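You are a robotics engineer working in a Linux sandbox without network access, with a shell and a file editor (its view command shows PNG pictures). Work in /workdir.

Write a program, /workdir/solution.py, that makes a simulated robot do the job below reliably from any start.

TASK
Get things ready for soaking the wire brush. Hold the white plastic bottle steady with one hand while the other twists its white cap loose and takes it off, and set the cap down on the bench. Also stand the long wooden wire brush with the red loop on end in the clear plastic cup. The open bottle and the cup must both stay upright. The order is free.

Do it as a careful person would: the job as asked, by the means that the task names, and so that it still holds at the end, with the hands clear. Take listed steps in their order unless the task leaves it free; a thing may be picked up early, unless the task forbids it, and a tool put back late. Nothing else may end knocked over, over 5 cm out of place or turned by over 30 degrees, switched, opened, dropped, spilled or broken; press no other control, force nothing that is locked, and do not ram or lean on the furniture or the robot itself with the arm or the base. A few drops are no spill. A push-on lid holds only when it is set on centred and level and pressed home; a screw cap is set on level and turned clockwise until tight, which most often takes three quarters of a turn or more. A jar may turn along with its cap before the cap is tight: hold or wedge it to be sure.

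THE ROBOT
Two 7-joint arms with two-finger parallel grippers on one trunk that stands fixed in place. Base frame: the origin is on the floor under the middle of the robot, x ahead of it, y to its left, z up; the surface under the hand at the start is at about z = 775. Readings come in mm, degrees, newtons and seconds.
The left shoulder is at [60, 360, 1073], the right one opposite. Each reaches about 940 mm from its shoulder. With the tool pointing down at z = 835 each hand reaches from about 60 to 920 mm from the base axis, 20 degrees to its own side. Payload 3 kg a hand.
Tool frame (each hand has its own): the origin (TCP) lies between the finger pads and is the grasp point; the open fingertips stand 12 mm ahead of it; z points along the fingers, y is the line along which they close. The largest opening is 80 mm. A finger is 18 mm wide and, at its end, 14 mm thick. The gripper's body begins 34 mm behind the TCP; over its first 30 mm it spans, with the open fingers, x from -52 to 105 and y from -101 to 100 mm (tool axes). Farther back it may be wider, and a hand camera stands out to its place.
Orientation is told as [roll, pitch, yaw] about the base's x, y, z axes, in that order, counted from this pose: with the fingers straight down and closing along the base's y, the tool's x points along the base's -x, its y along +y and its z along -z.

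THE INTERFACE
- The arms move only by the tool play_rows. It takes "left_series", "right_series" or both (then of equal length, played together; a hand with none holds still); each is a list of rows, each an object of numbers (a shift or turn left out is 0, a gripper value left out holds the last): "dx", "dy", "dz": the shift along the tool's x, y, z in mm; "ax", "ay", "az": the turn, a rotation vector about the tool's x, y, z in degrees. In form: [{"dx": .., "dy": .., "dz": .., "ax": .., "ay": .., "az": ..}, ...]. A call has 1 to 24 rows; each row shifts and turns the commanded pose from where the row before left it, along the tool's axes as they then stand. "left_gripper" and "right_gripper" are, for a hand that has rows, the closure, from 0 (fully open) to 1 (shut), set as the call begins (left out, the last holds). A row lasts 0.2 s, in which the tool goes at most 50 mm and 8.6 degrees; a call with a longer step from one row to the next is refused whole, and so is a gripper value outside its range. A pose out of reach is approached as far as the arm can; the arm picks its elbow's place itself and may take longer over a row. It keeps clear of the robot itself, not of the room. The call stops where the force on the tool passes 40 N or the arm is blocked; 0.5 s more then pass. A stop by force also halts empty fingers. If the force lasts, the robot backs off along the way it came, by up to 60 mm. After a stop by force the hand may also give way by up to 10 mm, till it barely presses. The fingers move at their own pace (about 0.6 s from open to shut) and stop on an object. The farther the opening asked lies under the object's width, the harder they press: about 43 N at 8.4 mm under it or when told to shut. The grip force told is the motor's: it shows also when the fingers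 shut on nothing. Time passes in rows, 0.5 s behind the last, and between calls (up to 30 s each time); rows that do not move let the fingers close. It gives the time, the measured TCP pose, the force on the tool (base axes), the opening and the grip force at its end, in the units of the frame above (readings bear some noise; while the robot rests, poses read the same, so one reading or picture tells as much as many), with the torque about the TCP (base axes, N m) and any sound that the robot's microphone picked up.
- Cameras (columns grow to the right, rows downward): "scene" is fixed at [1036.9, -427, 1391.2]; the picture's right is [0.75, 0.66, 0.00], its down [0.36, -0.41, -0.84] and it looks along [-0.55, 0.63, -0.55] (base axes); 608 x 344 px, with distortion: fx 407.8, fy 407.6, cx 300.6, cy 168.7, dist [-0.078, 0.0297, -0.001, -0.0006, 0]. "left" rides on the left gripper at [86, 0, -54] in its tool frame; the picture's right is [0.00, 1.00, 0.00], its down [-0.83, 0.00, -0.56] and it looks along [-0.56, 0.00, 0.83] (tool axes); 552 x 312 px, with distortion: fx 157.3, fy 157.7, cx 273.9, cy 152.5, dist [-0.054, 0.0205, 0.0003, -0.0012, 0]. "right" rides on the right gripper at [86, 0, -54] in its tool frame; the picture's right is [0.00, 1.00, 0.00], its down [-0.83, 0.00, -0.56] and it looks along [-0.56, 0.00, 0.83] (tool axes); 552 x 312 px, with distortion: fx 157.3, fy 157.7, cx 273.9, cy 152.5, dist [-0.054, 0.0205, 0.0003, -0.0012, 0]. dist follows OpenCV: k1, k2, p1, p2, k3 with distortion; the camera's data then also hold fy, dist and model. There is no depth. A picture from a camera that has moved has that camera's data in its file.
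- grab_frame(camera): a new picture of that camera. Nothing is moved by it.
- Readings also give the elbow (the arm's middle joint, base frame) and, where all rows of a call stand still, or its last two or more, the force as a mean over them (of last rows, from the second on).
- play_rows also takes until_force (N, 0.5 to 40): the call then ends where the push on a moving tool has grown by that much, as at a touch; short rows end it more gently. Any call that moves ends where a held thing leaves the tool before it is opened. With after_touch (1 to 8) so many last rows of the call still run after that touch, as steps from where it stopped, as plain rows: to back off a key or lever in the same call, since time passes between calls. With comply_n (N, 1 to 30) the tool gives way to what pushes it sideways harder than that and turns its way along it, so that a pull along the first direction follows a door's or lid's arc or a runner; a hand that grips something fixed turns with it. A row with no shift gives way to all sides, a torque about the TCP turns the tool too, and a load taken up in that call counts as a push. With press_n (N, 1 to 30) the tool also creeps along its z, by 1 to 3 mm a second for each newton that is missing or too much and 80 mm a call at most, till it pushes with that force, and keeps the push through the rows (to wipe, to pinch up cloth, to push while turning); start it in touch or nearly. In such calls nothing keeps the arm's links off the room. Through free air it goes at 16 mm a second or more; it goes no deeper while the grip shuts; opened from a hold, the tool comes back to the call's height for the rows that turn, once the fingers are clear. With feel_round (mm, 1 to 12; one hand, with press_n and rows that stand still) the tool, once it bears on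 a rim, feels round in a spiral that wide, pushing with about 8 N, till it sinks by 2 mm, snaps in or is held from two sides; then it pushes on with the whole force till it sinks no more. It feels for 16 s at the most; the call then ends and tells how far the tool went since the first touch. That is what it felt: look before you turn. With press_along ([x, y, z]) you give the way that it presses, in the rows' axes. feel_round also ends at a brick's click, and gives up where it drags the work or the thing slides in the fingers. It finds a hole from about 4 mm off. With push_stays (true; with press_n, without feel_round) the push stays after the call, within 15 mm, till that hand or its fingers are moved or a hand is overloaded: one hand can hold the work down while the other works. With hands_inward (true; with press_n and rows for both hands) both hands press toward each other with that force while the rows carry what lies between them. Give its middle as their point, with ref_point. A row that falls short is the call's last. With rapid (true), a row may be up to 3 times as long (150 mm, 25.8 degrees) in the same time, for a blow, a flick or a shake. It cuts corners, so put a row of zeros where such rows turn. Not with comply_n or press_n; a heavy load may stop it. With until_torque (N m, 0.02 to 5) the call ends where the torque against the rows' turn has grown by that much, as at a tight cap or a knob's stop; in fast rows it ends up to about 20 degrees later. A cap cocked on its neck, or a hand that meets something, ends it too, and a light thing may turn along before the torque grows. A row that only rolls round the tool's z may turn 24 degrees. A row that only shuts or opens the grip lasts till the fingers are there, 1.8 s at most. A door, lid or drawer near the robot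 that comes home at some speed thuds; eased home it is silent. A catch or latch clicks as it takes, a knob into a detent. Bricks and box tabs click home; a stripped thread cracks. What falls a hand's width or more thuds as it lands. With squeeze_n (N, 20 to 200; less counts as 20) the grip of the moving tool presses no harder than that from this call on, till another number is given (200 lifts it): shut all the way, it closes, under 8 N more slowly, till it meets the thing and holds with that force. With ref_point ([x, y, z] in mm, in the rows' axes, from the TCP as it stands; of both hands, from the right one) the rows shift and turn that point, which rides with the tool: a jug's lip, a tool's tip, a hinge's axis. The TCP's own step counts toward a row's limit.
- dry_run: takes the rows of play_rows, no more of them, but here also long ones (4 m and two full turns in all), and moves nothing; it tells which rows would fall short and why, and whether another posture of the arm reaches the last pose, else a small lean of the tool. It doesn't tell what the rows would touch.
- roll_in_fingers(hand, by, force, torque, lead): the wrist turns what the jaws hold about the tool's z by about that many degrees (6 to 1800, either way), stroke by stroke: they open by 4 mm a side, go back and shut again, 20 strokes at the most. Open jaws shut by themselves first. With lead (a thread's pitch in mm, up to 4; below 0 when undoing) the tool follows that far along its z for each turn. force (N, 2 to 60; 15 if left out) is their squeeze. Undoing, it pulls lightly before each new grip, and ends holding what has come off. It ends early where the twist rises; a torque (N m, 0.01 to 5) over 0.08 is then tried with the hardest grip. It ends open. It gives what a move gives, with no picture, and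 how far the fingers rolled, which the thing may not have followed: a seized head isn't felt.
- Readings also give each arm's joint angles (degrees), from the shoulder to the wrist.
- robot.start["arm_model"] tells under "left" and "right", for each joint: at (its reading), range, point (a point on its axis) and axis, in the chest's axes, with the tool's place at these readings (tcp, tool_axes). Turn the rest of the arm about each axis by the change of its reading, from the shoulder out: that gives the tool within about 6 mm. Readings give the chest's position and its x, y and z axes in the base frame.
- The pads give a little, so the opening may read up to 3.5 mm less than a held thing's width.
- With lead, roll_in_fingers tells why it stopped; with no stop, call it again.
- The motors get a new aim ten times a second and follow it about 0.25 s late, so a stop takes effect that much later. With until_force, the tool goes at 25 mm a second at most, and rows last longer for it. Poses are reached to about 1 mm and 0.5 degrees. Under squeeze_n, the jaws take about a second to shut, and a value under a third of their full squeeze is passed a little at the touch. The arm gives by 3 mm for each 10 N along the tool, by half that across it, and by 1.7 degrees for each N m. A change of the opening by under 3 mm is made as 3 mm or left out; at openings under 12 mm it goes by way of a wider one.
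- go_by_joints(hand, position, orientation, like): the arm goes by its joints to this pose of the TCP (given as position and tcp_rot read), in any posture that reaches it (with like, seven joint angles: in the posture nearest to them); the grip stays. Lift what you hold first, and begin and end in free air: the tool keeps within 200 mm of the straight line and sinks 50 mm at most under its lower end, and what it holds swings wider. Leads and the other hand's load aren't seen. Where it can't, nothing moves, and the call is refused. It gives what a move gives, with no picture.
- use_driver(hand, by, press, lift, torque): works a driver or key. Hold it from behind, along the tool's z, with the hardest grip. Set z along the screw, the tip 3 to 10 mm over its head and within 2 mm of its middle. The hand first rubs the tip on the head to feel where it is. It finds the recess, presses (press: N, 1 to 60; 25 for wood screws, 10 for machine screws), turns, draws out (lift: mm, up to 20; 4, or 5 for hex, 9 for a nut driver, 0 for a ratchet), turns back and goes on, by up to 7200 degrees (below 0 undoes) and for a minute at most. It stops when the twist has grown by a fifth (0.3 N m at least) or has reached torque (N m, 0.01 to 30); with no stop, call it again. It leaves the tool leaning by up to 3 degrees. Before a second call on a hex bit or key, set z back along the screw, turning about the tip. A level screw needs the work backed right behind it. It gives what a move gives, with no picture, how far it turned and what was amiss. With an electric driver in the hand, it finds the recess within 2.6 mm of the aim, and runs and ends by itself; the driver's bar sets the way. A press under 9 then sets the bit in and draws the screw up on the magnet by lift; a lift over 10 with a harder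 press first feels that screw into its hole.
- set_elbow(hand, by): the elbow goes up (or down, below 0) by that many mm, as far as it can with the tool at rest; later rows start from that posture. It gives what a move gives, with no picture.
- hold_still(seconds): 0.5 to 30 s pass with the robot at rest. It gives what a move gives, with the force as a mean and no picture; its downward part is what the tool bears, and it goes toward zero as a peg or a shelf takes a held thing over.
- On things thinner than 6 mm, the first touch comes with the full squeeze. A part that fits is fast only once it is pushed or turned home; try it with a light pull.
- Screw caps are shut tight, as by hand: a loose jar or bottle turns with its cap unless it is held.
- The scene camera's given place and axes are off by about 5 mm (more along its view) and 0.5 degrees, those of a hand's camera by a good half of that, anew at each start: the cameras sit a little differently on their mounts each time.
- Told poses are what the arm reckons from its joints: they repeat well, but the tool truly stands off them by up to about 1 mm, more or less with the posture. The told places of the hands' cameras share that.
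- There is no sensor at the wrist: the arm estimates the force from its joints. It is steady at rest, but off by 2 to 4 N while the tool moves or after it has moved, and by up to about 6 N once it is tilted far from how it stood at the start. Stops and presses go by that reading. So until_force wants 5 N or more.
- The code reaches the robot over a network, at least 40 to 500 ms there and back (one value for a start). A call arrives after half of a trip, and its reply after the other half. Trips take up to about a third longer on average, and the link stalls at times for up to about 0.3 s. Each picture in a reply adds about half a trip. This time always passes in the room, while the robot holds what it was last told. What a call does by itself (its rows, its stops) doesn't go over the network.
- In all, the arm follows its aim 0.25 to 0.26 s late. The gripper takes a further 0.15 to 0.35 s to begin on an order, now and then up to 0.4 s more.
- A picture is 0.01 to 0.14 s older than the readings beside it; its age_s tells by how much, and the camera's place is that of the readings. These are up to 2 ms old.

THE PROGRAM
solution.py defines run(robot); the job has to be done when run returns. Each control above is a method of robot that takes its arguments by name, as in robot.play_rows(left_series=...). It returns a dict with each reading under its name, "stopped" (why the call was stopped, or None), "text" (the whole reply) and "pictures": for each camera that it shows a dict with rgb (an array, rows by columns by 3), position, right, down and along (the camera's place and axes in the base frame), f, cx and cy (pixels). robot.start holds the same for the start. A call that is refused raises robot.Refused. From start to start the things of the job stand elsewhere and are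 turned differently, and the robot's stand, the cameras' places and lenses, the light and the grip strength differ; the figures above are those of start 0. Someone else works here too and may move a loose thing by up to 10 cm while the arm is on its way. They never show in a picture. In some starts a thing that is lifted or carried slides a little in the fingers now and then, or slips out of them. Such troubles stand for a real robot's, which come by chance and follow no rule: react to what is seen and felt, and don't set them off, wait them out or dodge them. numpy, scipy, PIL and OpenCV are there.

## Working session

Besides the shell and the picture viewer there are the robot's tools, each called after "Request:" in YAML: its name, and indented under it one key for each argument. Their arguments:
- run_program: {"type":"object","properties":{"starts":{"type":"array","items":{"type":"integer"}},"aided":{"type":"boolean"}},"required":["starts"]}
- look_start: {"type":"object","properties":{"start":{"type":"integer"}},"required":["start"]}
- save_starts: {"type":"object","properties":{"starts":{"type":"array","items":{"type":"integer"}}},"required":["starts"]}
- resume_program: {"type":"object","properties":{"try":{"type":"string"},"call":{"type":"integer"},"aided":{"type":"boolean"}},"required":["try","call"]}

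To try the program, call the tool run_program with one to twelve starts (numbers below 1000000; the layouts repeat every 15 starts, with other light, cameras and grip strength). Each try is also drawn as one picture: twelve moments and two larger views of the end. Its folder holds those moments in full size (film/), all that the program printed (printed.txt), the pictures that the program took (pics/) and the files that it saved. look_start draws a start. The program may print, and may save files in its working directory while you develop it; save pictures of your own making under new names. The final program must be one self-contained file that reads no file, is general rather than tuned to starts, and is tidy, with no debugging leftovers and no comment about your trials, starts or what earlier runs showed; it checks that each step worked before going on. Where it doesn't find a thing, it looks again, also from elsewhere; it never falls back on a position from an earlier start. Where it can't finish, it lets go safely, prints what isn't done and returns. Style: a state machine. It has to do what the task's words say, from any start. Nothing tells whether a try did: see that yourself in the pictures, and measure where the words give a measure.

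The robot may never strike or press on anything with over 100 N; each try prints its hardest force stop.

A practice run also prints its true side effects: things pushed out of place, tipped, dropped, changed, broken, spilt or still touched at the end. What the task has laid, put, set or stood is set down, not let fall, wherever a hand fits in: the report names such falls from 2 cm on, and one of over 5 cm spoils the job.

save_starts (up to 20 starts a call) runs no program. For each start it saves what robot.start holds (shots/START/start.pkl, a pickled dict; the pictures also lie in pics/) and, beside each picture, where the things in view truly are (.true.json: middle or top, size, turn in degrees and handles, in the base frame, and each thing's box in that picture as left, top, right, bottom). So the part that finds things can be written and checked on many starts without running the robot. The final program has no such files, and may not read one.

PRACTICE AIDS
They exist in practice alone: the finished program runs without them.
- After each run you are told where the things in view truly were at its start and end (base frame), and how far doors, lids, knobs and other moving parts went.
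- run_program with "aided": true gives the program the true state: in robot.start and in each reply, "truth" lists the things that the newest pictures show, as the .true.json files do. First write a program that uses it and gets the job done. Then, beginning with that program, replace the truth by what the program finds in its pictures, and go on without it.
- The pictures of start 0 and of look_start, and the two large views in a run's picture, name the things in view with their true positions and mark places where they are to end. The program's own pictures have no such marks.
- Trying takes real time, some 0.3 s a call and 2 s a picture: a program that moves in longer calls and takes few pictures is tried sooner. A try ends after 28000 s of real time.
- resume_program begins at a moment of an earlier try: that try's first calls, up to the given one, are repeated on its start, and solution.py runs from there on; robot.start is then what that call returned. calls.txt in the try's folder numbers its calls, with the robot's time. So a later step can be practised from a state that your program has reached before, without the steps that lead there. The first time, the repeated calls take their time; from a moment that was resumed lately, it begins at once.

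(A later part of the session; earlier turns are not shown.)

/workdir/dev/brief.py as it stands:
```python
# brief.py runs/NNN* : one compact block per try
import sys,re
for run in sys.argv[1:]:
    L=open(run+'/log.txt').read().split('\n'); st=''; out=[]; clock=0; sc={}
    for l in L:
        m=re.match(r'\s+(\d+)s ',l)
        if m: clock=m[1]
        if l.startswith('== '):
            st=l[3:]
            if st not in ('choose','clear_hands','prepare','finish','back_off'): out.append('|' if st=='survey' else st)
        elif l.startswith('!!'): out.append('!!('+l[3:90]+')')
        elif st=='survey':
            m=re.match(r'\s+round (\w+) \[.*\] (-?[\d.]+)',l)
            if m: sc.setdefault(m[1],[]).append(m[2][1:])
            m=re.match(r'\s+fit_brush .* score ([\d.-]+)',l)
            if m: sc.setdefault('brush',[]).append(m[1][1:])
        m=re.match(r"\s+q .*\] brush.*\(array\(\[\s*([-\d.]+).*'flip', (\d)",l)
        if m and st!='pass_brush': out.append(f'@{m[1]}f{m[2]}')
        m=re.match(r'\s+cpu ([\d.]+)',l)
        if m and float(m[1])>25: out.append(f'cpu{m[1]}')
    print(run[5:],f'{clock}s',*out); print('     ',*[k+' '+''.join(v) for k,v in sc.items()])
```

Request:
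run_program:
  starts: [120,121,122,123,124,125,126,127,129,132,133,134]
  aided: true

```text
start 120: the program ran to its end; ended at 441 s after 261 calls; force stops 0; side effects: none; picture: runs/038_start120/film.png
truly, at the start (base frame, mm): isopropyl bottle middle [530.0, 115.0, 854.0], turned 54.0 degrees; brass brush middle [803.0, 104.0, 786.0], turned 0.0 degrees; rinse cup middle [698.0, -48.0, 830.0], turned -15.0 degrees; filament dryer lid middle [670.0, -240.0, 888.0], turned to -0.0 degrees (shut 0.0, open 100.0); filament dryer middle [685.0, -240.0, 808.0], turned 90.0 degrees; isopropyl bottle cap middle [530.0, 115.0, 928.0], turned 54.0 degrees; filament dryer plug middle [490.0, -140.0, 830.0], turned -6.0 degrees; filament dryer cord middle [490.0, -287.0, 790.0]; grey filament spool middle [572.0, 314.0, 808.0], turned -10.0 degrees; empty spool middle [600.0, -534.0, 836.0], turned 10.0 degrees; spent desiccant canister middle [890.0, -100.0, 801.0], turned 70.0 degrees; winder take up turntable middle [600.0, -534.0, 800.0], turned to -0.0 degrees (shut 0.0, open 360.0); untrimmed phone stand middle [920.0, -320.0, 815.0], turned 90.0 degrees
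truly, at the end (base frame, mm): isopropyl bottle middle [531.0, 115.0, 854.0], turned 53.0 degrees; brass brush middle [677.0, -32.0, 873.0], turned 67.0 degrees; rinse cup middle [698.0, -48.0, 830.0], turned -15.0 degrees; empty spool middle [600.0, -534.0, 836.0], turned 10.0 degrees; silver filament spool middle [580.0, 516.0, 808.0], turned -57.0 degrees; winder take up turntable middle [600.0, -534.0, 800.0], turned to -0.0 degrees (shut 0.0, open 360.0); grey filament spool middle [572.0, 314.0, 808.0], turned -10.0 degrees; filament dryer cord middle [490.0, -287.0, 790.0]
truly, parts that move: filament dryer lid turns from 0 (shut) to 100 (open) degrees: -0 at the start, -0 to -0 on the way, -0 at the end; winder take up turntable turns from 0 (shut) to 360 (open) degrees: -0 at the start, -0 to -0 on the way, -0 at the end; flush cutters handle turns from 0 (shut) to 19 (open) degrees: -0 at the start, -0 to -0 on the way, -0 at the end; flush cutters handle turns from 0 (shut) to 19 (open) degrees: -0 at the start, -0 to -0 on the way, -0 at the end; flush cutters handle turns from 0 (shut) to 19 (open) degrees: -0 at the start, -0 to -0 on the way, -0 at the end; filament dryer start button slides from 0 (shut) to 4 (open) mm: -0 at the start, -0 to -0 on the way, -0 at the end; filament dryer heat dial turns from 0 (shut) to 120 (open) degrees: 0 at the start, 0 to 0 on the way, 0 at the end
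hold_bottle unscrew release_bottle set_cap_down take_brush pass_brush stand_brush Done.

start 121: the program ran to its end; ended at 505 s after 282 calls; force stops 0; side effects: none; picture: runs/038_start121/film.png
truly, at the start (base frame, mm): isopropyl bottle middle [376.0, -45.0, 854.0], turned -63.0 degrees; brass brush middle [845.0, 7.0, 786.0], turned -79.0 degrees; rinse cup middle [538.0, 32.0, 830.0], turned 26.0 degrees; filament dryer lid middle [520.0, -240.0, 888.0], turned to -0.0 degrees (shut 0.0, open 100.0); red filament spool middle [623.0, 326.0, 808.0], turned -12.0 degrees; isopropyl bottle cap middle [376.0, -45.0, 928.0], turned -63.0 degrees; filament dryer heat dial middle [673.0, -275.0, 824.0], turned to 0.0 degrees (shut 0.0, open 120.0); filament dryer start button middle [668.0, -142.0, 819.0], slid to -0.0 (shut 0.0, open 4.0); filament dryer middle [535.0, -240.0, 808.0], turned 90.0 degrees; flush cutters handle middle [726.0, 152.0, 780.0], turned to -0.0 degrees (shut 0.0, open 19.0); filament dryer power switch middle [680.0, -334.0, 822.0], turned to -0.0 degrees (shut 0.0, open 44.0); grey filament spool middle [422.0, 314.0, 808.0], turned -10.0 degrees; flush cutters middle [739.0, 205.0, 780.0], turned 57.0 degrees; flush cutters handle middle [755.0, 133.0, 780.0], turned to -0.0 degrees (shut 0.0, open 19.0); flush cutters middle [768.0, 186.0, 780.0], turned 57.0 degrees; spent desiccant canister middle [740.0, -100.0, 801.0], turned 70.0 degrees
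truly, at the end (base frame, mm): isopropyl bottle middle [377.0, -45.0, 854.0], turned -64.0 degrees; brass brush middle [852.0, 7.0, 782.0], turned 85.0 degrees; rinse cup middle [538.0, 32.0, 830.0], turned 26.0 degrees; empty spool middle [450.0, -534.0, 836.0], turned 10.0 degrees; silver filament spool middle [430.0, 516.0, 808.0], turned -57.0 degrees; winder take up turntable middle [450.0, -534.0, 800.0], turned to -0.0 degrees (shut 0.0, open 360.0); filament dryer lid middle [520.0, -240.0, 888.0], turned to -0.0 degrees (shut 0.0, open 100.0); spool winder crank middle [633.0, -650.0, 894.0], turned to -0.0 degrees (shut 0.0, open 360.0); grey filament spool middle [422.0, 314.0, 808.0], turned -10.0 degrees; filament dryer cord middle [340.0, -287.0, 790.0]; orange filament spool middle [633.0, 527.0, 808.0], turned -71.0 degrees; white filament spool middle [425.0, 717.0, 808.0], turned -92.0 degrees
truly, parts that move: filament dryer lid turns from 0 (shut) to 100 (open) degrees: -0 at the start, -0 to -0 on the way, -0 at the end; filament dryer heat dial turns from 0 (shut) to 120 (open) degrees: 0 at the start, 0 to 0 on the way, 0 at the end; filament dryer start button slides from 0 (shut) to 4 (open) mm: -0 at the start, -0 to -0 on the way, -0 at the end; flush cutters handle turns from 0 (shut) to 19 (open) degrees: -0 at the start, -0 to -0 on the way, -0 at the end; filament dryer power switch turns from 0 (shut) to 44 (open) degrees: -0 at the start, -0 to -0 on the way, -0 at the end; flush cutters handle turns from 0 (shut) to 19 (open) degrees: -0 at the start, -0 to -0 on the way, -0 at the end; winder take up turntable turns from 0 (shut) to 360 (open) degrees: -0 at the start, -0 to -0 on the way, -0 at the end; spool winder crank turns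 from 0 (shut) to 360 (open) degrees: -0 at the start, -0 to -0 on the way, -0 at the end
hold_bottle unscrew release_bottle set_cap_down push_brush take_brush TAKE_BRUSH: the left hand was stopped in row 9 (left hand): the held thing left the tool; the commanded pose is now the measured one
back_off stand_brush STAND_BRUSH: the left fingers are 0 mm apart, so they don't hold the brush
back_off Not done: the brush is not in the cup

start 122: the program ran to its end; ended at 618 s after 362 calls; force stops 0; side effects: none; picture: runs/038_start122/film.png
truly, at the start (base frame, mm): isopropyl bottle middle [557.0, -117.0, 854.0], turned -131.0 degrees; brass brush middle [847.0, -133.0, 786.0], turned -88.0 degrees; rinse cup middle [618.0, 29.0, 830.0], turned -61.0 degrees; isopropyl bottle cap middle [557.0, -117.0, 928.0], turned -131.0 degrees; filament dryer lid middle [620.0, -340.0, 888.0], turned to -0.0 degrees (shut 0.0, open 100.0); filament dryer plug middle [440.0, -240.0, 830.0], turned -6.0 degrees; filament dryer cord middle [440.0, -387.0, 790.0]; filament dryer middle [635.0, -340.0, 808.0], turned 90.0 degrees; grey filament spool middle [522.0, 214.0, 808.0], turned -10.0 degrees; red filament spool middle [723.0, 226.0, 808.0], turned -12.0 degrees; filament dryer start button middle [768.0, -242.0, 819.0], slid to -0.0 (shut 0.0, open 4.0); filament dryer heat dial middle [773.0, -375.0, 824.0], turned to 0.0 degrees (shut 0.0, open 120.0); empty spool middle [550.0, -634.0, 836.0], turned 10.0 degrees; silver filament spool middle [530.0, 416.0, 808.0], turned -57.0 degrees
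truly, at the end (base frame, mm): isopropyl bottle middle [541.0, -89.0, 854.0], turned -131.0 degrees; brass brush middle [635.0, 13.0, 881.0], turned 42.0 degrees; rinse cup middle [618.0, 29.0, 830.0], turned -61.0 degrees; filament dryer lid middle [620.0, -340.0, 888.0], turned to -0.0 degrees (shut 0.0, open 100.0); silver filament spool middle [530.0, 416.0, 808.0], turned -57.0 degrees; filament dryer cord middle [440.0, -387.0, 790.0]; empty spool middle [550.0, -634.0, 836.0], turned 10.0 degrees; white filament spool middle [525.0, 617.0, 808.0], turned -92.0 degrees; filament dryer plug middle [440.0, -240.0, 830.0], turned -6.0 degrees; winder take up turntable middle [550.0, -634.0, 800.0], turned to -0.0 degrees (shut 0.0, open 360.0)
truly, parts that move: filament dryer lid turns from 0 (shut) to 100 (open) degrees: -0 at the start, -0 to -0 on the way, -0 at the end; filament dryer start button slides from 0 (shut) to 4 (open) mm: -0 at the start, -0 to -0 on the way, -0 at the end; filament dryer heat dial turns from 0 (shut) to 120 (open) degrees: 0 at the start, 0 to 0 on the way, 0 at the end; winder take up turntable turns from 0 (shut) to 360 (open) degrees: -0 at the start, -0 to -0 on the way, -0 at the end; flush cutters handle turns from 0 (shut) to 19 (open) degrees: -0 at the start, -0 to -0 on the way, -0 at the end; flush cutters handle turns from 0 (shut) to 19 (open) degrees: -0 at the start, -0 to -0 on the way, -0 at the end; flush cutters handle turns from 0 (shut) to 19 (open) degrees: -0 at the start, -0 to -0 on the way, -0 at the end; filament dryer power switch turns from 0 (shut) to 44 (open) degrees: -0 at the start, -0 to -0 on the way, -0 at the end
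move_bottle hold_bottle unscrew release_bottle set_cap_down push_brush PUSH_BRUSH: the brush isn't seen where it was
back_off push_brush take_brush stand_brush Done.

start 123: the program ran to its end; ended at 346 s after 178 calls; force stops 0; side effects: none; picture: runs/038_start123/film.png
truly, at the start (base frame, mm): isopropyl bottle middle [638.0, 74.0, 854.0], turned -86.0 degrees; brass brush middle [883.0, -49.0, 786.0], turned -102.0 degrees; rinse cup middle [705.0, -78.0, 830.0], turned 153.0 degrees; isopropyl bottle cap middle [638.0, 74.0, 928.0], turned -86.0 degrees; grey filament spool middle [572.0, 264.0, 808.0], turned -10.0 degrees; filament dryer lid middle [670.0, -290.0, 888.0], turned to -0.0 degrees (shut 0.0, open 100.0); red filament spool middle [773.0, 276.0, 808.0], turned -12.0 degrees; filament dryer plug middle [490.0, -190.0, 830.0], turned -6.0 degrees; silver filament spool middle [580.0, 466.0, 808.0], turned -57.0 degrees; filament dryer middle [685.0, -290.0, 808.0], turned 90.0 degrees
truly, at the end (base frame, mm): isopropyl bottle middle [638.0, 74.0, 854.0], turned -86.0 degrees; brass brush middle [938.0, -91.0, 786.0], turned -103.0 degrees; rinse cup middle [705.0, -78.0, 830.0], turned 153.0 degrees; empty spool middle [600.0, -584.0, 836.0], turned 10.0 degrees; silver filament spool middle [580.0, 466.0, 808.0], turned -57.0 degrees; filament dryer cord middle [490.0, -337.0, 790.0]; filament dryer lid middle [670.0, -290.0, 888.0], turned to -0.0 degrees (shut 0.0, open 100.0); winder take up turntable middle [600.0, -584.0, 800.0], turned to -0.0 degrees (shut 0.0, open 360.0)
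truly, parts that move: filament dryer lid turns from 0 (shut) to 100 (open) degrees: -0 at the start, -0 to -0 on the way, -0 at the end; winder take up turntable turns from 0 (shut) to 360 (open) degrees: -0 at the start, -0 to -0 on the way, -0 at the end; flush cutters handle turns from 0 (shut) to 19 (open) degrees: -0 at the start, -0 to -0 on the way, -0 at the end; flush cutters handle turns from 0 (shut) to 19 (open) degrees: -0 at the start, -0 to -0 on the way, -0 at the end; flush cutters handle turns from 0 (shut) to 19 (open) degrees: -0 at the start, -0 to -0 on the way, -0 at the end; filament dryer start button slides from 0 (shut) to 4 (open) mm: -0 at the start, -0 to -0 on the way, -0 at the end; filament dryer heat dial turns from 0 (shut) to 120 (open) degrees: 0 at the start, 0 to 0 on the way, 0 at the end; filament dryer power switch turns from 0 (shut) to 44 (open) degrees: -0 at the start, -0 to -0 on the way, -0 at the end
hold_bottle unscrew release_bottle set_cap_down take_brush TAKE_BRUSH: the brush isn't seen where it was
back_off Not done: the brush is not in the cup

start 124: the program ran to its end; ended at 749 s after 419 calls; force stops 0; side effects: none; picture: runs/038_start124/film.png
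truly, at the start (base frame, mm): isopropyl bottle middle [652.0, -35.0, 854.0], turned 150.0 degrees; brass brush middle [896.0, 56.0, 786.0], turned -86.0 degrees; rinse cup middle [635.0, 102.0, 830.0], turned -75.0 degrees; filament dryer lid middle [620.0, -240.0, 888.0], turned to -0.0 degrees (shut 0.0, open 100.0); isopropyl bottle cap middle [652.0, -35.0, 928.0], turned 150.0 degrees; filament dryer plug middle [440.0, -140.0, 830.0], turned -6.0 degrees; filament dryer middle [635.0, -240.0, 808.0], turned 90.0 degrees; filament dryer start button middle [768.0, -142.0, 819.0], slid to -0.0 (shut 0.0, open 4.0); filament dryer heat dial middle [773.0, -275.0, 824.0], turned to 0.0 degrees (shut 0.0, open 120.0); grey filament spool middle [522.0, 314.0, 808.0], turned -10.0 degrees; filament dryer cord middle [440.0, -287.0, 790.0]; filament dryer power switch middle [780.0, -334.0, 822.0], turned to -0.0 degrees (shut 0.0, open 44.0); red filament spool middle [723.0, 326.0, 808.0], turned -12.0 degrees
truly, at the end (base frame, mm): isopropyl bottle middle [649.0, -35.0, 854.0], turned 150.0 degrees; brass brush middle [625.0, 82.0, 880.0], turned -61.0 degrees; rinse cup middle [635.0, 102.0, 830.0], turned -75.0 degrees; empty spool middle [550.0, -534.0, 836.0], turned 10.0 degrees; silver filament spool middle [530.0, 516.0, 808.0], turned -57.0 degrees; winder take up turntable middle [550.0, -534.0, 800.0], turned to -0.0 degrees (shut 0.0, open 360.0); grey filament spool middle [522.0, 314.0, 808.0], turned -10.0 degrees; filament dryer cord middle [440.0, -287.0, 790.0]; filament dryer lid middle [620.0, -240.0, 888.0], turned to -0.0 degrees (shut 0.0, open 100.0)
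truly, parts that move: filament dryer lid turns from 0 (shut) to 100 (open) degrees: -0 at the start, -0 to -0 on the way, -0 at the end; filament dryer start button slides from 0 (shut) to 4 (open) mm: -0 at the start, -0 to -0 on the way, -0 at the end; filament dryer heat dial turns from 0 (shut) to 120 (open) degrees: 0 at the start, 0 to 0 on the way, 0 at the end; filament dryer power switch turns from 0 (shut) to 44 (open) degrees: -0 at the start, -0 to -0 on the way, -0 at the end; winder take up turntable turns from 0 (shut) to 360 (open) degrees: -0 at the start, -0 to -0 on the way, -0 at the end; flush cutters handle turns from 0 (shut) to 19 (open) degrees: -0 at the start, -0 to -0 on the way, -0 at the end; flush cutters handle turns from 0 (shut) to 19 (open) degrees: -0 at the start, -0 to -0 on the way, -0 at the end; flush cutters handle turns from 0 (shut) to 19 (open) degrees: -0 at the start, -0 to -0 on the way, -0 at the end
move_bottle hold_bottle unscrew release_bottle set_cap_down drag_brush move_bottle return_bottle drag_brush take_brush stand_brush Done.

start 125: the program ran to its end; ended at 521 s after 366 calls; force stops 0; side effects: ipa bottle was pushed out of place; picture: runs/038_start125/film.png
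truly, at the start (base frame, mm): isopropyl bottle middle [410.0, -97.0, 854.0], turned 121.0 degrees; brass brush middle [808.0, -57.0, 786.0], turned -107.0 degrees; rinse cup middle [427.0, 80.0, 830.0], turned 95.0 degrees; filament dryer lid middle [570.0, -290.0, 888.0], turned to -0.0 degrees (shut 0.0, open 100.0); isopropyl bottle cap middle [410.0, -97.0, 928.0], turned 120.0 degrees; filament dryer plug middle [390.0, -190.0, 830.0], turned -6.0 degrees; grey filament spool middle [472.0, 264.0, 808.0], turned -10.0 degrees; filament dryer middle [585.0, -290.0, 808.0], turned 90.0 degrees; red filament spool middle [673.0, 276.0, 808.0], turned -12.0 degrees; filament dryer start button middle [718.0, -192.0, 819.0], slid to -0.0 (shut 0.0, open 4.0); filament dryer cord middle [390.0, -337.0, 790.0]; filament dryer heat dial middle [723.0, -325.0, 824.0], turned to 0.0 degrees (shut 0.0, open 120.0); filament dryer power switch middle [730.0, -384.0, 822.0], turned to -0.0 degrees (shut 0.0, open 44.0); silver filament spool middle [480.0, 466.0, 808.0], turned -57.0 degrees; spent desiccant canister middle [790.0, -150.0, 801.0], turned 70.0 degrees; flush cutters handle middle [776.0, 102.0, 780.0], turned to -0.0 degrees (shut 0.0, open 19.0)
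truly, at the end (base frame, mm): isopropyl bottle middle [557.0, -96.0, 854.0], turned 120.0 degrees; brass brush middle [412.0, 93.0, 877.0], turned -146.0 degrees; rinse cup middle [427.0, 80.0, 830.0], turned 94.0 degrees; empty spool middle [500.0, -584.0, 836.0], turned 10.0 degrees; silver filament spool middle [480.0, 466.0, 808.0], turned -57.0 degrees; filament dryer lid middle [570.0, -290.0, 888.0], turned to -0.0 degrees (shut 0.0, open 100.0); winder take up turntable middle [500.0, -584.0, 800.0], turned to -0.0 degrees (shut 0.0, open 360.0); filament dryer cord middle [390.0, -337.0, 790.0]; white filament spool middle [475.0, 667.0, 808.0], turned -92.0 degrees; grey filament spool middle [472.0, 264.0, 808.0], turned -10.0 degrees
truly, parts that move: filament dryer lid turns from 0 (shut) to 100 (open) degrees: -0 at the start, -0 to -0 on the way, -0 at the end; filament dryer start button slides from 0 (shut) to 4 (open) mm: -0 at the start, -0 to -0 on the way, -0 at the end; filament dryer heat dial turns from 0 (shut) to 120 (open) degrees: 0 at the start, 0 to 0 on the way, 0 at the end; filament dryer power switch turns from 0 (shut) to 44 (open) degrees: -0 at the start, -0 to -0 on the way, -0 at the end; flush cutters handle turns from 0 (shut) to 19 (open) degrees: -0 at the start, -0 to -0 on the way, -0 at the end; winder take up turntable turns from 0 (shut) to 360 (open) degrees: -0 at the start, -0 to -0 on the way, -0 at the end; flush cutters handle turns from 0 (shut) to 19 (open) degrees: -0 at the start, -0 to -0 on the way, -0 at the end; flush cutters handle turns from 0 (shut) to 19 (open) degrees: -0 at the start, -0 to -0 on the way, -0 at the end
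move_bottle hold_bottle HOLD_BOTTLE: the bottle isn't seen where it was
back_off hold_bottle HOLD_BOTTLE: the bottle isn't seen where it was
back_off hold_bottle unscrew release_bottle set_cap_down take_brush stand_brush Not done: the bottle is not back in its place

start 126: the program ran to its end; ended at 350 s after 239 calls; force stops 0; side effects: none; picture: runs/038_start126/film.png
truly, at the start (base frame, mm): isopropyl bottle middle [541.0, -86.0, 854.0], turned 89.0 degrees; brass brush middle [531.0, 91.0, 786.0], turned 79.0 degrees; rinse cup middle [713.0, 69.0, 830.0], turned -70.0 degrees; filament dryer lid middle [670.0, -290.0, 888.0], turned to -0.0 degrees (shut 0.0, open 100.0); grey filament spool middle [572.0, 264.0, 808.0], turned -10.0 degrees; isopropyl bottle cap middle [541.0, -86.0, 928.0], turned 89.0 degrees; red filament spool middle [773.0, 276.0, 808.0], turned -12.0 degrees; silver filament spool middle [580.0, 466.0, 808.0], turned -57.0 degrees; filament dryer middle [685.0, -290.0, 808.0], turned 90.0 degrees; filament dryer plug middle [490.0, -190.0, 830.0], turned -6.0 degrees; orange filament spool middle [783.0, 477.0, 808.0], turned -71.0 degrees; filament dryer heat dial middle [823.0, -325.0, 824.0], turned to 0.0 degrees (shut 0.0, open 120.0); filament dryer cord middle [490.0, -337.0, 790.0]; filament dryer start button middle [818.0, -192.0, 819.0], slid to -0.0 (shut 0.0, open 4.0); filament dryer power switch middle [830.0, -384.0, 822.0], turned to -0.0 degrees (shut 0.0, open 44.0)
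truly, at the end (base frame, mm): isopropyl bottle middle [540.0, -86.0, 854.0], turned 89.0 degrees; brass brush middle [700.0, 95.0, 875.0], turned 31.0 degrees; rinse cup middle [713.0, 69.0, 830.0], turned -70.0 degrees; empty spool middle [600.0, -584.0, 836.0], turned 10.0 degrees; silver filament spool middle [580.0, 466.0, 808.0], turned -57.0 degrees; filament dryer cord middle [490.0, -337.0, 790.0]; filament dryer lid middle [670.0, -290.0, 888.0], turned to -0.0 degrees (shut 0.0, open 100.0); winder take up turntable middle [600.0, -584.0, 800.0], turned to -0.0 degrees (shut 0.0, open 360.0)
truly, parts that move: filament dryer lid turns from 0 (shut) to 100 (open) degrees: -0 at the start, -0 to -0 on the way, -0 at the end; filament dryer heat dial turns from 0 (shut) to 120 (open) degrees: 0 at the start, 0 to 0 on the way, 0 at the end; filament dryer start button slides from 0 (shut) to 4 (open) mm: -0 at the start, -0 to -0 on the way, -0 at the end; filament dryer power switch turns from 0 (shut) to 44 (open) degrees: -0 at the start, -0 to -0 on the way, -0 at the end; winder take up turntable turns from 0 (shut) to 360 (open) degrees: -0 at the start, -0 to -0 on the way, -0 at the end; flush cutters handle turns from 0 (shut) to 19 (open) degrees: -0 at the start, -0 to -0 on the way, -0 at the end; flush cutters handle turns from 0 (shut) to 19 (open) degrees: -0 at the start, -0 to -0 on the way, -0 at the end; flush cutters handle turns from 0 (shut) to 19 (open) degrees: -0 at the start, -0 to -0 on the way, -0 at the end
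hold_bottle unscrew release_bottle set_cap_down take_brush pass_brush stand_brush Done.

start 127: the program ran to its end; ended at 479 s after 274 calls; force stops 0; side effects: none; picture: runs/038_start127/film.png
truly, at the start (base frame, mm): isopropyl bottle middle [525.0, 48.0, 854.0], turned 33.0 degrees; brass brush middle [779.0, -55.0, 786.0], turned -107.0 degrees; rinse cup middle [606.0, -88.0, 830.0], turned -121.0 degrees; filament dryer lid middle [570.0, -290.0, 888.0], turned to -0.0 degrees (shut 0.0, open 100.0); isopropyl bottle cap middle [525.0, 48.0, 928.0], turned 33.0 degrees; filament dryer plug middle [390.0, -190.0, 830.0], turned -6.0 degrees; filament dryer middle [585.0, -290.0, 808.0], turned 90.0 degrees; filament dryer start button middle [718.0, -192.0, 819.0], slid to -0.0 (shut 0.0, open 4.0); filament dryer heat dial middle [723.0, -325.0, 824.0], turned to 0.0 degrees (shut 0.0, open 120.0); filament dryer cord middle [390.0, -337.0, 790.0]; filament dryer power switch middle [730.0, -384.0, 822.0], turned to -0.0 degrees (shut 0.0, open 44.0); grey filament spool middle [472.0, 264.0, 808.0], turned -10.0 degrees; spent desiccant canister middle [790.0, -150.0, 801.0], turned 70.0 degrees; red filament spool middle [673.0, 276.0, 808.0], turned -12.0 degrees
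truly, at the end (base frame, mm): isopropyl bottle middle [559.0, 46.0, 854.0], turned 34.0 degrees; brass brush middle [623.0, -103.0, 881.0], turned 32.0 degrees; rinse cup middle [606.0, -88.0, 830.0], turned -121.0 degrees; empty spool middle [500.0, -584.0, 836.0], turned 10.0 degrees; silver filament spool middle [480.0, 466.0, 808.0], turned -57.0 degrees; filament dryer lid middle [570.0, -290.0, 888.0], turned to -0.0 degrees (shut 0.0, open 100.0); winder take up turntable middle [500.0, -584.0, 800.0], turned to -0.0 degrees (shut 0.0, open 360.0); filament dryer cord middle [390.0, -337.0, 790.0]; white filament spool middle [475.0, 667.0, 808.0], turned -92.0 degrees; grey filament spool middle [472.0, 264.0, 808.0], turned -10.0 degrees
truly, parts that move: filament dryer lid turns from 0 (shut) to 100 (open) degrees: -0 at the start, -0 to -0 on the way, -0 at the end; filament dryer start button slides from 0 (shut) to 4 (open) mm: -0 at the start, -0 to -0 on the way, -0 at the end; filament dryer heat dial turns from 0 (shut) to 120 (open) degrees: 0 at the start, 0 to 0 on the way, 0 at the end; filament dryer power switch turns from 0 (shut) to 44 (open) degrees: -0 at the start, -0 to -0 on the way, -0 at the end; winder take up turntable turns from 0 (shut) to 360 (open) degrees: -0 at the start, -0 to -0 on the way, -0 at the end; flush cutters handle turns from 0 (shut) to 19 (open) degrees: -0 at the start, -0 to -0 on the way, -0 at the end; flush cutters handle turns from 0 (shut) to 19 (open) degrees: -0 at the start, -0 to -0 on the way, -0 at the end; flush cutters handle turns from 0 (shut) to 19 (open) degrees: -0 at the start, -0 to -0 on the way, -0 at the end
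move_bottle hold_bottle unscrew release_bottle set_cap_down take_brush stand_brush STAND_BRUSH: the brush has turned in the fingers
back_off stand_brush Done.

start 129: the program ran to its end; ended at 646 s after 385 calls; force stops 0; side effects: none; picture: runs/038_start129/film.png
truly, at the start (base frame, mm): isopropyl bottle middle [409.0, 81.0, 854.0], turned 43.0 degrees; brass brush middle [819.0, -82.0, 786.0], turned -87.0 degrees; rinse cup middle [536.0, 73.0, 830.0], turned 39.0 degrees; filament dryer lid middle [570.0, -290.0, 888.0], turned to -0.0 degrees (shut 0.0, open 100.0); isopropyl bottle cap middle [409.0, 81.0, 928.0], turned 43.0 degrees; filament dryer middle [585.0, -290.0, 808.0], turned 90.0 degrees; filament dryer heat dial middle [723.0, -325.0, 824.0], turned to 0.0 degrees (shut 0.0, open 120.0); grey filament spool middle [472.0, 264.0, 808.0], turned -10.0 degrees; filament dryer start button middle [718.0, -192.0, 819.0], slid to -0.0 (shut 0.0, open 4.0); filament dryer power switch middle [730.0, -384.0, 822.0], turned to -0.0 degrees (shut 0.0, open 44.0); filament dryer plug middle [390.0, -190.0, 830.0], turned -6.0 degrees; spent desiccant canister middle [790.0, -150.0, 801.0], turned 70.0 degrees; untrimmed phone stand middle [820.0, -370.0, 815.0], turned 90.0 degrees; red filament spool middle [673.0, 276.0, 808.0], turned -12.0 degrees; silver filament spool middle [480.0, 466.0, 808.0], turned -57.0 degrees; filament dryer cord middle [390.0, -337.0, 790.0]
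truly, at the end (base frame, mm): isopropyl bottle middle [410.0, 81.0, 854.0], turned 47.0 degrees; brass brush middle [784.0, 46.0, 782.0], turned 35.0 degrees; rinse cup middle [536.0, 73.0, 830.0], turned 39.0 degrees; empty spool middle [500.0, -584.0, 836.0], turned 10.0 degrees; silver filament spool middle [480.0, 466.0, 808.0], turned -57.0 degrees; filament dryer lid middle [570.0, -290.0, 888.0], turned to -0.0 degrees (shut 0.0, open 100.0); winder take up turntable middle [500.0, -584.0, 800.0], turned to -0.0 degrees (shut 0.0, open 360.0); filament dryer cord middle [390.0, -337.0, 790.0]; white filament spool middle [475.0, 667.0, 808.0], turned -92.0 degrees; grey filament spool middle [472.0, 264.0, 808.0], turned -10.0 degrees
truly, parts that move: filament dryer lid turns from 0 (shut) to 100 (open) degrees: -0 at the start, -0 to -0 on the way, -0 at the end; filament dryer heat dial turns from 0 (shut) to 120 (open) degrees: 0 at the start, 0 to 0 on the way, 0 at the end; filament dryer start button slides from 0 (shut) to 4 (open) mm: -0 at the start, -0 to -0 on the way, -0 at the end; filament dryer power switch turns from 0 (shut) to 44 (open) degrees: -0 at the start, -0 to -0 on the way, -0 at the end; winder take up turntable turns from 0 (shut) to 360 (open) degrees: -0 at the start, -0 to -0 on the way, -0 at the end; flush cutters handle turns from 0 (shut) to 19 (open) degrees: -0 at the start, -0 to -0 on the way, -0 at the end; flush cutters handle turns from 0 (shut) to 19 (open) degrees: -0 at the start, -0 to -0 on the way, -0 at the end; flush cutters handle turns from 0 (shut) to 19 (open) degrees: -0 at the start, -0 to -0 on the way, -0 at the end
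hold_bottle unscrew release_bottle set_cap_down push_brush drag_brush DRAG_BRUSH: the brush isn't seen where it was
back_off drag_brush take_brush stand_brush STAND_BRUSH: the right hand was stopped in row 4 (right hand): the held thing left the tool; the commanded pose is now the measured one
back_off Not done: the brush is not in the cup

start 132: the program ran to its end; ended at 366 s after 239 calls; force stops 0; side effects: none; picture: runs/038_start132/film.png
truly, at the start (base frame, mm): isopropyl bottle middle [523.0, 19.0, 854.0], turned 51.0 degrees; brass brush middle [846.0, -54.0, 786.0], turned 80.0 degrees; rinse cup middle [642.0, 40.0, 830.0], turned 63.0 degrees; filament dryer lid middle [620.0, -290.0, 888.0], turned to -0.0 degrees (shut 0.0, open 100.0); isopropyl bottle cap middle [523.0, 19.0, 928.0], turned 51.0 degrees; filament dryer plug middle [440.0, -190.0, 830.0], turned -6.0 degrees; filament dryer middle [635.0, -290.0, 808.0], turned 90.0 degrees; filament dryer cord middle [440.0, -337.0, 790.0]; grey filament spool middle [522.0, 264.0, 808.0], turned -10.0 degrees; filament dryer start button middle [768.0, -192.0, 819.0], slid to -0.0 (shut 0.0, open 4.0); filament dryer heat dial middle [773.0, -325.0, 824.0], turned to 0.0 degrees (shut 0.0, open 120.0); red filament spool middle [723.0, 276.0, 808.0], turned -12.0 degrees; silver filament spool middle [530.0, 466.0, 808.0], turned -57.0 degrees
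truly, at the end (base frame, mm): isopropyl bottle middle [523.0, 18.0, 854.0], turned 51.0 degrees; brass brush middle [627.0, 55.0, 878.0], turned -142.0 degrees; rinse cup middle [642.0, 40.0, 830.0], turned 63.0 degrees; empty spool middle [550.0, -584.0, 836.0], turned 10.0 degrees; silver filament spool middle [530.0, 466.0, 808.0], turned -57.0 degrees; filament dryer lid middle [620.0, -290.0, 888.0], turned to -0.0 degrees (shut 0.0, open 100.0); filament dryer cord middle [440.0, -337.0, 790.0]; winder take up turntable middle [550.0, -584.0, 800.0], turned to -0.0 degrees (shut 0.0, open 360.0); white filament spool middle [525.0, 667.0, 808.0], turned -92.0 degrees; grey filament spool middle [522.0, 264.0, 808.0], turned -10.0 degrees
truly, parts that move: filament dryer lid turns from 0 (shut) to 100 (open) degrees: -0 at the start, -0 to -0 on the way, -0 at the end; filament dryer start button slides from 0 (shut) to 4 (open) mm: -0 at the start, -0 to -0 on the way, -0 at the end; filament dryer heat dial turns from 0 (shut) to 120 (open) degrees: 0 at the start, 0 to 0 on the way, 0 at the end; winder take up turntable turns from 0 (shut) to 360 (open) degrees: -0 at the start, -0 to -0 on the way, -0 at the end; flush cutters handle turns from 0 (shut) to 19 (open) degrees: -0 at the start, -0 to -0 on the way, -0 at the end; flush cutters handle turns from 0 (shut) to 19 (open) degrees: -0 at the start, -0 to -0 on the way, -0 at the end; filament dryer power switch turns from 0 (shut) to 44 (open) degrees: -0 at the start, -0 to -0 on the way, -0 at the end; flush cutters handle turns from 0 (shut) to 19 (open) degrees: -0 at the start, -0 to -0 on the way, -0 at the end
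hold_bottle unscrew release_bottle set_cap_down take_brush pass_brush stand_brush Done.

start 133: the program ran to its end; ended at 347 s after 239 calls; force stops 0; side effects: none; picture: runs/038_start133/film.png
truly, at the start (base frame, mm): isopropyl bottle middle [595.0, 76.0, 854.0], turned 10.0 degrees; brass brush middle [803.0, 54.0, 786.0], turned 0.0 degrees; rinse cup middle [707.0, -27.0, 830.0], turned -29.0 degrees; isopropyl bottle cap middle [595.0, 76.0, 928.0], turned 10.0 degrees; filament dryer plug middle [490.0, -190.0, 830.0], turned -6.0 degrees; filament dryer lid middle [670.0, -290.0, 888.0], turned to -0.0 degrees (shut 0.0, open 100.0); grey filament spool middle [572.0, 264.0, 808.0], turned -10.0 degrees; filament dryer cord middle [490.0, -337.0, 790.0]; filament dryer middle [685.0, -290.0, 808.0], turned 90.0 degrees; silver filament spool middle [580.0, 466.0, 808.0], turned -57.0 degrees
truly, at the end (base frame, mm): isopropyl bottle middle [594.0, 76.0, 854.0], turned 10.0 degrees; brass brush middle [706.0, -49.0, 881.0], turned 3.0 degrees; rinse cup middle [707.0, -27.0, 830.0], turned -29.0 degrees; empty spool middle [600.0, -584.0, 836.0], turned 10.0 degrees; silver filament spool middle [580.0, 466.0, 808.0], turned -57.0 degrees; filament dryer cord middle [490.0, -337.0, 790.0]; filament dryer lid middle [670.0, -290.0, 888.0], turned to -0.0 degrees (shut 0.0, open 100.0); winder take up turntable middle [600.0, -584.0, 800.0], turned to -0.0 degrees (shut 0.0, open 360.0)
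truly, parts that move: filament dryer lid turns from 0 (shut) to 100 (open) degrees: -0 at the start, -0 to -0 on the way, -0 at the end; winder take up turntable turns from 0 (shut) to 360 (open) degrees: -0 at the start, -0 to -0 on the way, -0 at the end; flush cutters handle turns from 0 (shut) to 19 (open) degrees: -0 at the start, -0 to -0 on the way, -0 at the end; flush cutters handle turns from 0 (shut) to 19 (open) degrees: -0 at the start, -0 to -0 on the way, -0 at the end; flush cutters handle turns from 0 (shut) to 19 (open) degrees: -0 at the start, -0 to -0 on the way, -0 at the end; filament dryer start button slides from 0 (shut) to 4 (open) mm: -0 at the start, -0 to -0 on the way, -0 at the end; filament dryer heat dial turns from 0 (shut) to 120 (open) degrees: 0 at the start, 0 to 0 on the way, 0 at the end
hold_bottle unscrew release_bottle set_cap_down take_brush pass_brush stand_brush Done.

start 134: the program ran to its end; ended at 485 s after 312 calls; force stops 0; side effects: none; picture: runs/038_start134/film.png
truly, at the start (base frame, mm): isopropyl bottle middle [411.0, 81.0, 854.0], turned -62.0 degrees; brass brush middle [845.0, -1.0, 786.0], turned -71.0 degrees; rinse cup middle [470.0, -91.0, 830.0], turned -2.0 degrees; filament dryer lid middle [570.0, -290.0, 888.0], turned to -0.0 degrees (shut 0.0, open 100.0); red filament spool middle [673.0, 276.0, 808.0], turned -12.0 degrees; filament dryer plug middle [390.0, -190.0, 830.0], turned -6.0 degrees; filament dryer middle [585.0, -290.0, 808.0], turned 90.0 degrees; grey filament spool middle [472.0, 264.0, 808.0], turned -10.0 degrees; isopropyl bottle cap middle [411.0, 81.0, 928.0], turned -62.0 degrees; orange filament spool middle [683.0, 477.0, 808.0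], turned -71.0 degrees; filament dryer start button middle [718.0, -192.0, 819.0], slid to -0.0 (shut 0.0, open 4.0); filament dryer heat dial middle [723.0, -325.0, 824.0], turned to 0.0 degrees (shut 0.0, open 120.0); silver filament spool middle [480.0, 466.0, 808.0], turned -57.0 degrees; filament dryer cord middle [390.0, -337.0, 790.0]; filament dryer power switch middle [730.0, -384.0, 822.0], turned to -0.0 degrees (shut 0.0, open 44.0)
truly, at the end (base frame, mm): isopropyl bottle middle [411.0, 80.0, 854.0], turned -63.0 degrees; brass brush middle [454.0, -80.0, 878.0], turned -156.0 degrees; rinse cup middle [470.0, -91.0, 830.0], turned -2.0 degrees; empty spool middle [500.0, -584.0, 836.0], turned 10.0 degrees; silver filament spool middle [480.0, 466.0, 808.0], turned -57.0 degrees; filament dryer lid middle [570.0, -290.0, 888.0], turned to -0.0 degrees (shut 0.0, open 100.0); winder take up turntable middle [500.0, -584.0, 800.0], turned to -0.0 degrees (shut 0.0, open 360.0); filament dryer cord middle [390.0, -337.0, 790.0]; white filament spool middle [475.0, 667.0, 808.0], turned -92.0 degrees; grey filament spool middle [472.0, 264.0, 808.0], turned -10.0 degrees
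truly, parts that move: filament dryer lid turns from 0 (shut) to 100 (open) degrees: -0 at the start, -0 to -0 on the way, -0 at the end; filament dryer start button slides from 0 (shut) to 4 (open) mm: -0 at the start, -0 to -0 on the way, -0 at the end; filament dryer heat dial turns from 0 (shut) to 120 (open) degrees: 0 at the start, 0 to 0 on the way, 0 at the end; filament dryer power switch turns from 0 (shut) to 44 (open) degrees: -0 at the start, -0 to -0 on the way, -0 at the end; winder take up turntable turns from 0 (shut) to 360 (open) degrees: -0 at the start, -0 to -0 on the way, -0 at the end; flush cutters handle turns from 0 (shut) to 19 (open) degrees: -0 at the start, -0 to -0 on the way, -0 at the end; flush cutters handle turns from 0 (shut) to 19 (open) degrees: -0 at the start, -0 to -0 on the way, -0 at the end; flush cutters handle turns from 0 (shut) to 19 (open) degrees: -0 at the start, -0 to -0 on the way, -0 at the end
hold_bottle unscrew release_bottle set_cap_down drag_brush DRAG_BRUSH: the brush isn't seen where it was
back_off push_brush take_brush stand_brush Done.
```

```bash
cd /workdir && ls && ls runs | tail -20 && wc -l src/*.py && python dev/brief.py runs/038* 2>&1 | head -300
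```

```text
dev
pics
runs
shots
solution.py
src
start0
tmp
037_start105
037_start109
037_start110
037_start111
037_start113
037_start114
037_start115
037_start116
038_start120
038_start121
038_start122
038_start123
038_start124
038_start125
038_start126
038_start127
038_start129
038_start132
038_start133
038_start134
   83 src/10_geometry.py
  142 src/20_view.py
   94 src/30_round.py
  100 src/40_brush.py
  205 src/50_room.py
  106 src/60_arm.py
  434 src/65_plan.py
  194 src/70_hand.py
  530 src/80_job.py
 1888 total
038_start120 441s | hold_bottle unscrew release_bottle set_cap_down | take_brush @-8.2f0 | pass_brush stand_brush |
      bottle .55.52.54.52 cup .73.74.75.64 brush .37.13.11.03.03.03.36.13.10.03.03.01.06.07.06.22.10.07 cap .72.78.73
038_start121 505s | hold_bottle unscrew release_bottle set_cap_down | push_brush | take_brush @-71.5f1 !!(the left hand was stopped in row 9 (left hand): the held thing left the tool; the comma) stand_brush !!(the left fingers are 0 mm apart, so they don't hold the brush) | cpu33.7
      bottle .53.51.51.51.55.57 cup .75.76.76.76.73.76 brush .33.11.10.03.03.03.34.12.11.03.03.03.34.13.11.03.03.03.08.07.06.02.02.02.07.08.07.01.01.01.06.05.04.01.01.01 cap .82.82.82.89.88
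038_start122 618s | move_bottle | hold_bottle unscrew release_bottle set_cap_down | cpu26.2 push_brush !!(the brush isn't seen where it was) | cpu54.1 push_brush | take_brush @-70.2f1 stand_brush |
      bottle .52.53.51.51.51.51 cup .78.78.79.79.80.73 brush .29.12.10.05.06.03.28.11.09.05.06.02.29.12.10.05.06.03.37.14.13.05.06.02.37.14.14.05.06.04.08.08.10.49.49.24 cap .78.80.79.79
038_start123 346s | hold_bottle unscrew release_bottle set_cap_down | take_brush !!(the brush isn't seen where it was) | cpu28.7
      bottle .57.55.55 cup .78.77.77 brush .24.09.08.08.08.05.24.09.08.07.06.05.23.10.05.04.03.05 cap .81.81
038_start124 749s | cpu28.7 move_bottle | hold_bottle unscrew release_bottle set_cap_down | drag_brush | return_bottle move_bottle | drag_brush | take_brush @-68.6f0 stand_brush |
      bottle .49.51.51.50.48.48.47 cup .70.66.67.67.69.71.62 brush .22.08.09.06.04.03.23.08.10.05.04.04.22.08.09.04.04.04.26.10.08.04.03.03.24.08.08.05.04.03.27.09.10.05.04.03.08.08.05.32.16.13 cap .79.79.80.81.79
038_start125 521s | move_bottle | hold_bottle !!(the bottle isn't seen where it was) | hold_bottle !!(the bottle isn't seen where it was) | hold_bottle unscrew release_bottle set_cap_down | take_brush @-68.f0 stand_brush |
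      bottle .53.47.47.47.46.45 cup .71.73.73.73.70.67 brush .37.14.10.01.01.01.35.13.09.02.01.02.37.13.10.01.01.01.37.13.10.01.01.01.38.13.10.01.01.01.06.06.08.43.40.22 cap .77.76
038_start126 350s | hold_bottle unscrew release_bottle set_cap_down | take_brush @82.7f1 pass_brush stand_brush |
      bottle .55.53.54 cup .73.73.66 brush .51.20.15.05.05.04.51.21.15.05.05.03.06.06.08.15.12.04 cap .71.72
038_start127 479s | move_bottle | hold_bottle unscrew release_bottle set_cap_down | take_brush @-69.1f1 stand_brush !!(the brush has turned in the fingers) stand_brush |
      bottle .53.54.51.50 cup .66.66.67.60 brush .31.10.10.03.02.03.32.11.10.03.04.02.31.10.10.03.03.02.09.07.07.57.22.38 cap .77.78
038_start129 646s | hold_bottle unscrew release_bottle set_cap_down | push_brush | drag_brush !!(the brush isn't seen where it was) | drag_brush | take_brush @-69.6f1 stand_brush !!(the right hand was stopped in row 4 (right hand): the held thing left the tool; the com) | cpu29.1
      bottle .57.56.56.56.56.56.58.59 cup .53.52.53.53.58.53.59.63 brush .42.15.12.04.04.03.43.15.13.04.04.05.43.16.13.04.04.03.42.15.12.04.04.03.48.17.14.04.04.05.11.10.08.04.04.05.09.10.07.02.03.02.09.09.06.02.02.02 cap .82.82.83.82.82.87.84
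038_start132 366s | hold_bottle unscrew release_bottle set_cap_down | take_brush @84.3f1 pass_brush stand_brush |
      bottle .51.49.50 cup .48.49.40 brush .26.10.09.02.02.02.26.10.09.03.02.02.10.06.07.40.30.23 cap .77.78
038_start133 347s | hold_bottle unscrew release_bottle set_cap_down | take_brush @13.8f1 pass_brush stand_brush |
      bottle .56.55.56 cup .87.88.78 brush .28.13.10.05.05.04.27.12.09.05.05.04.06.07.06.37.29.20 cap .79.80
038_start134 484s | hold_bottle unscrew release_bottle set_cap_down | drag_brush !!(the brush isn't seen where it was) | push_brush | take_brush @-68.8f0 stand_brush |
      bottle .63.62.62.62.62 cup .75.75.75.76.69 brush .25.09.08.00.00.00.25.09.08.00.00.00.30.10.10.00.00.00.31.11.11.00.01.00.14.09.07.39.21.11 cap .81.80.82.67
```

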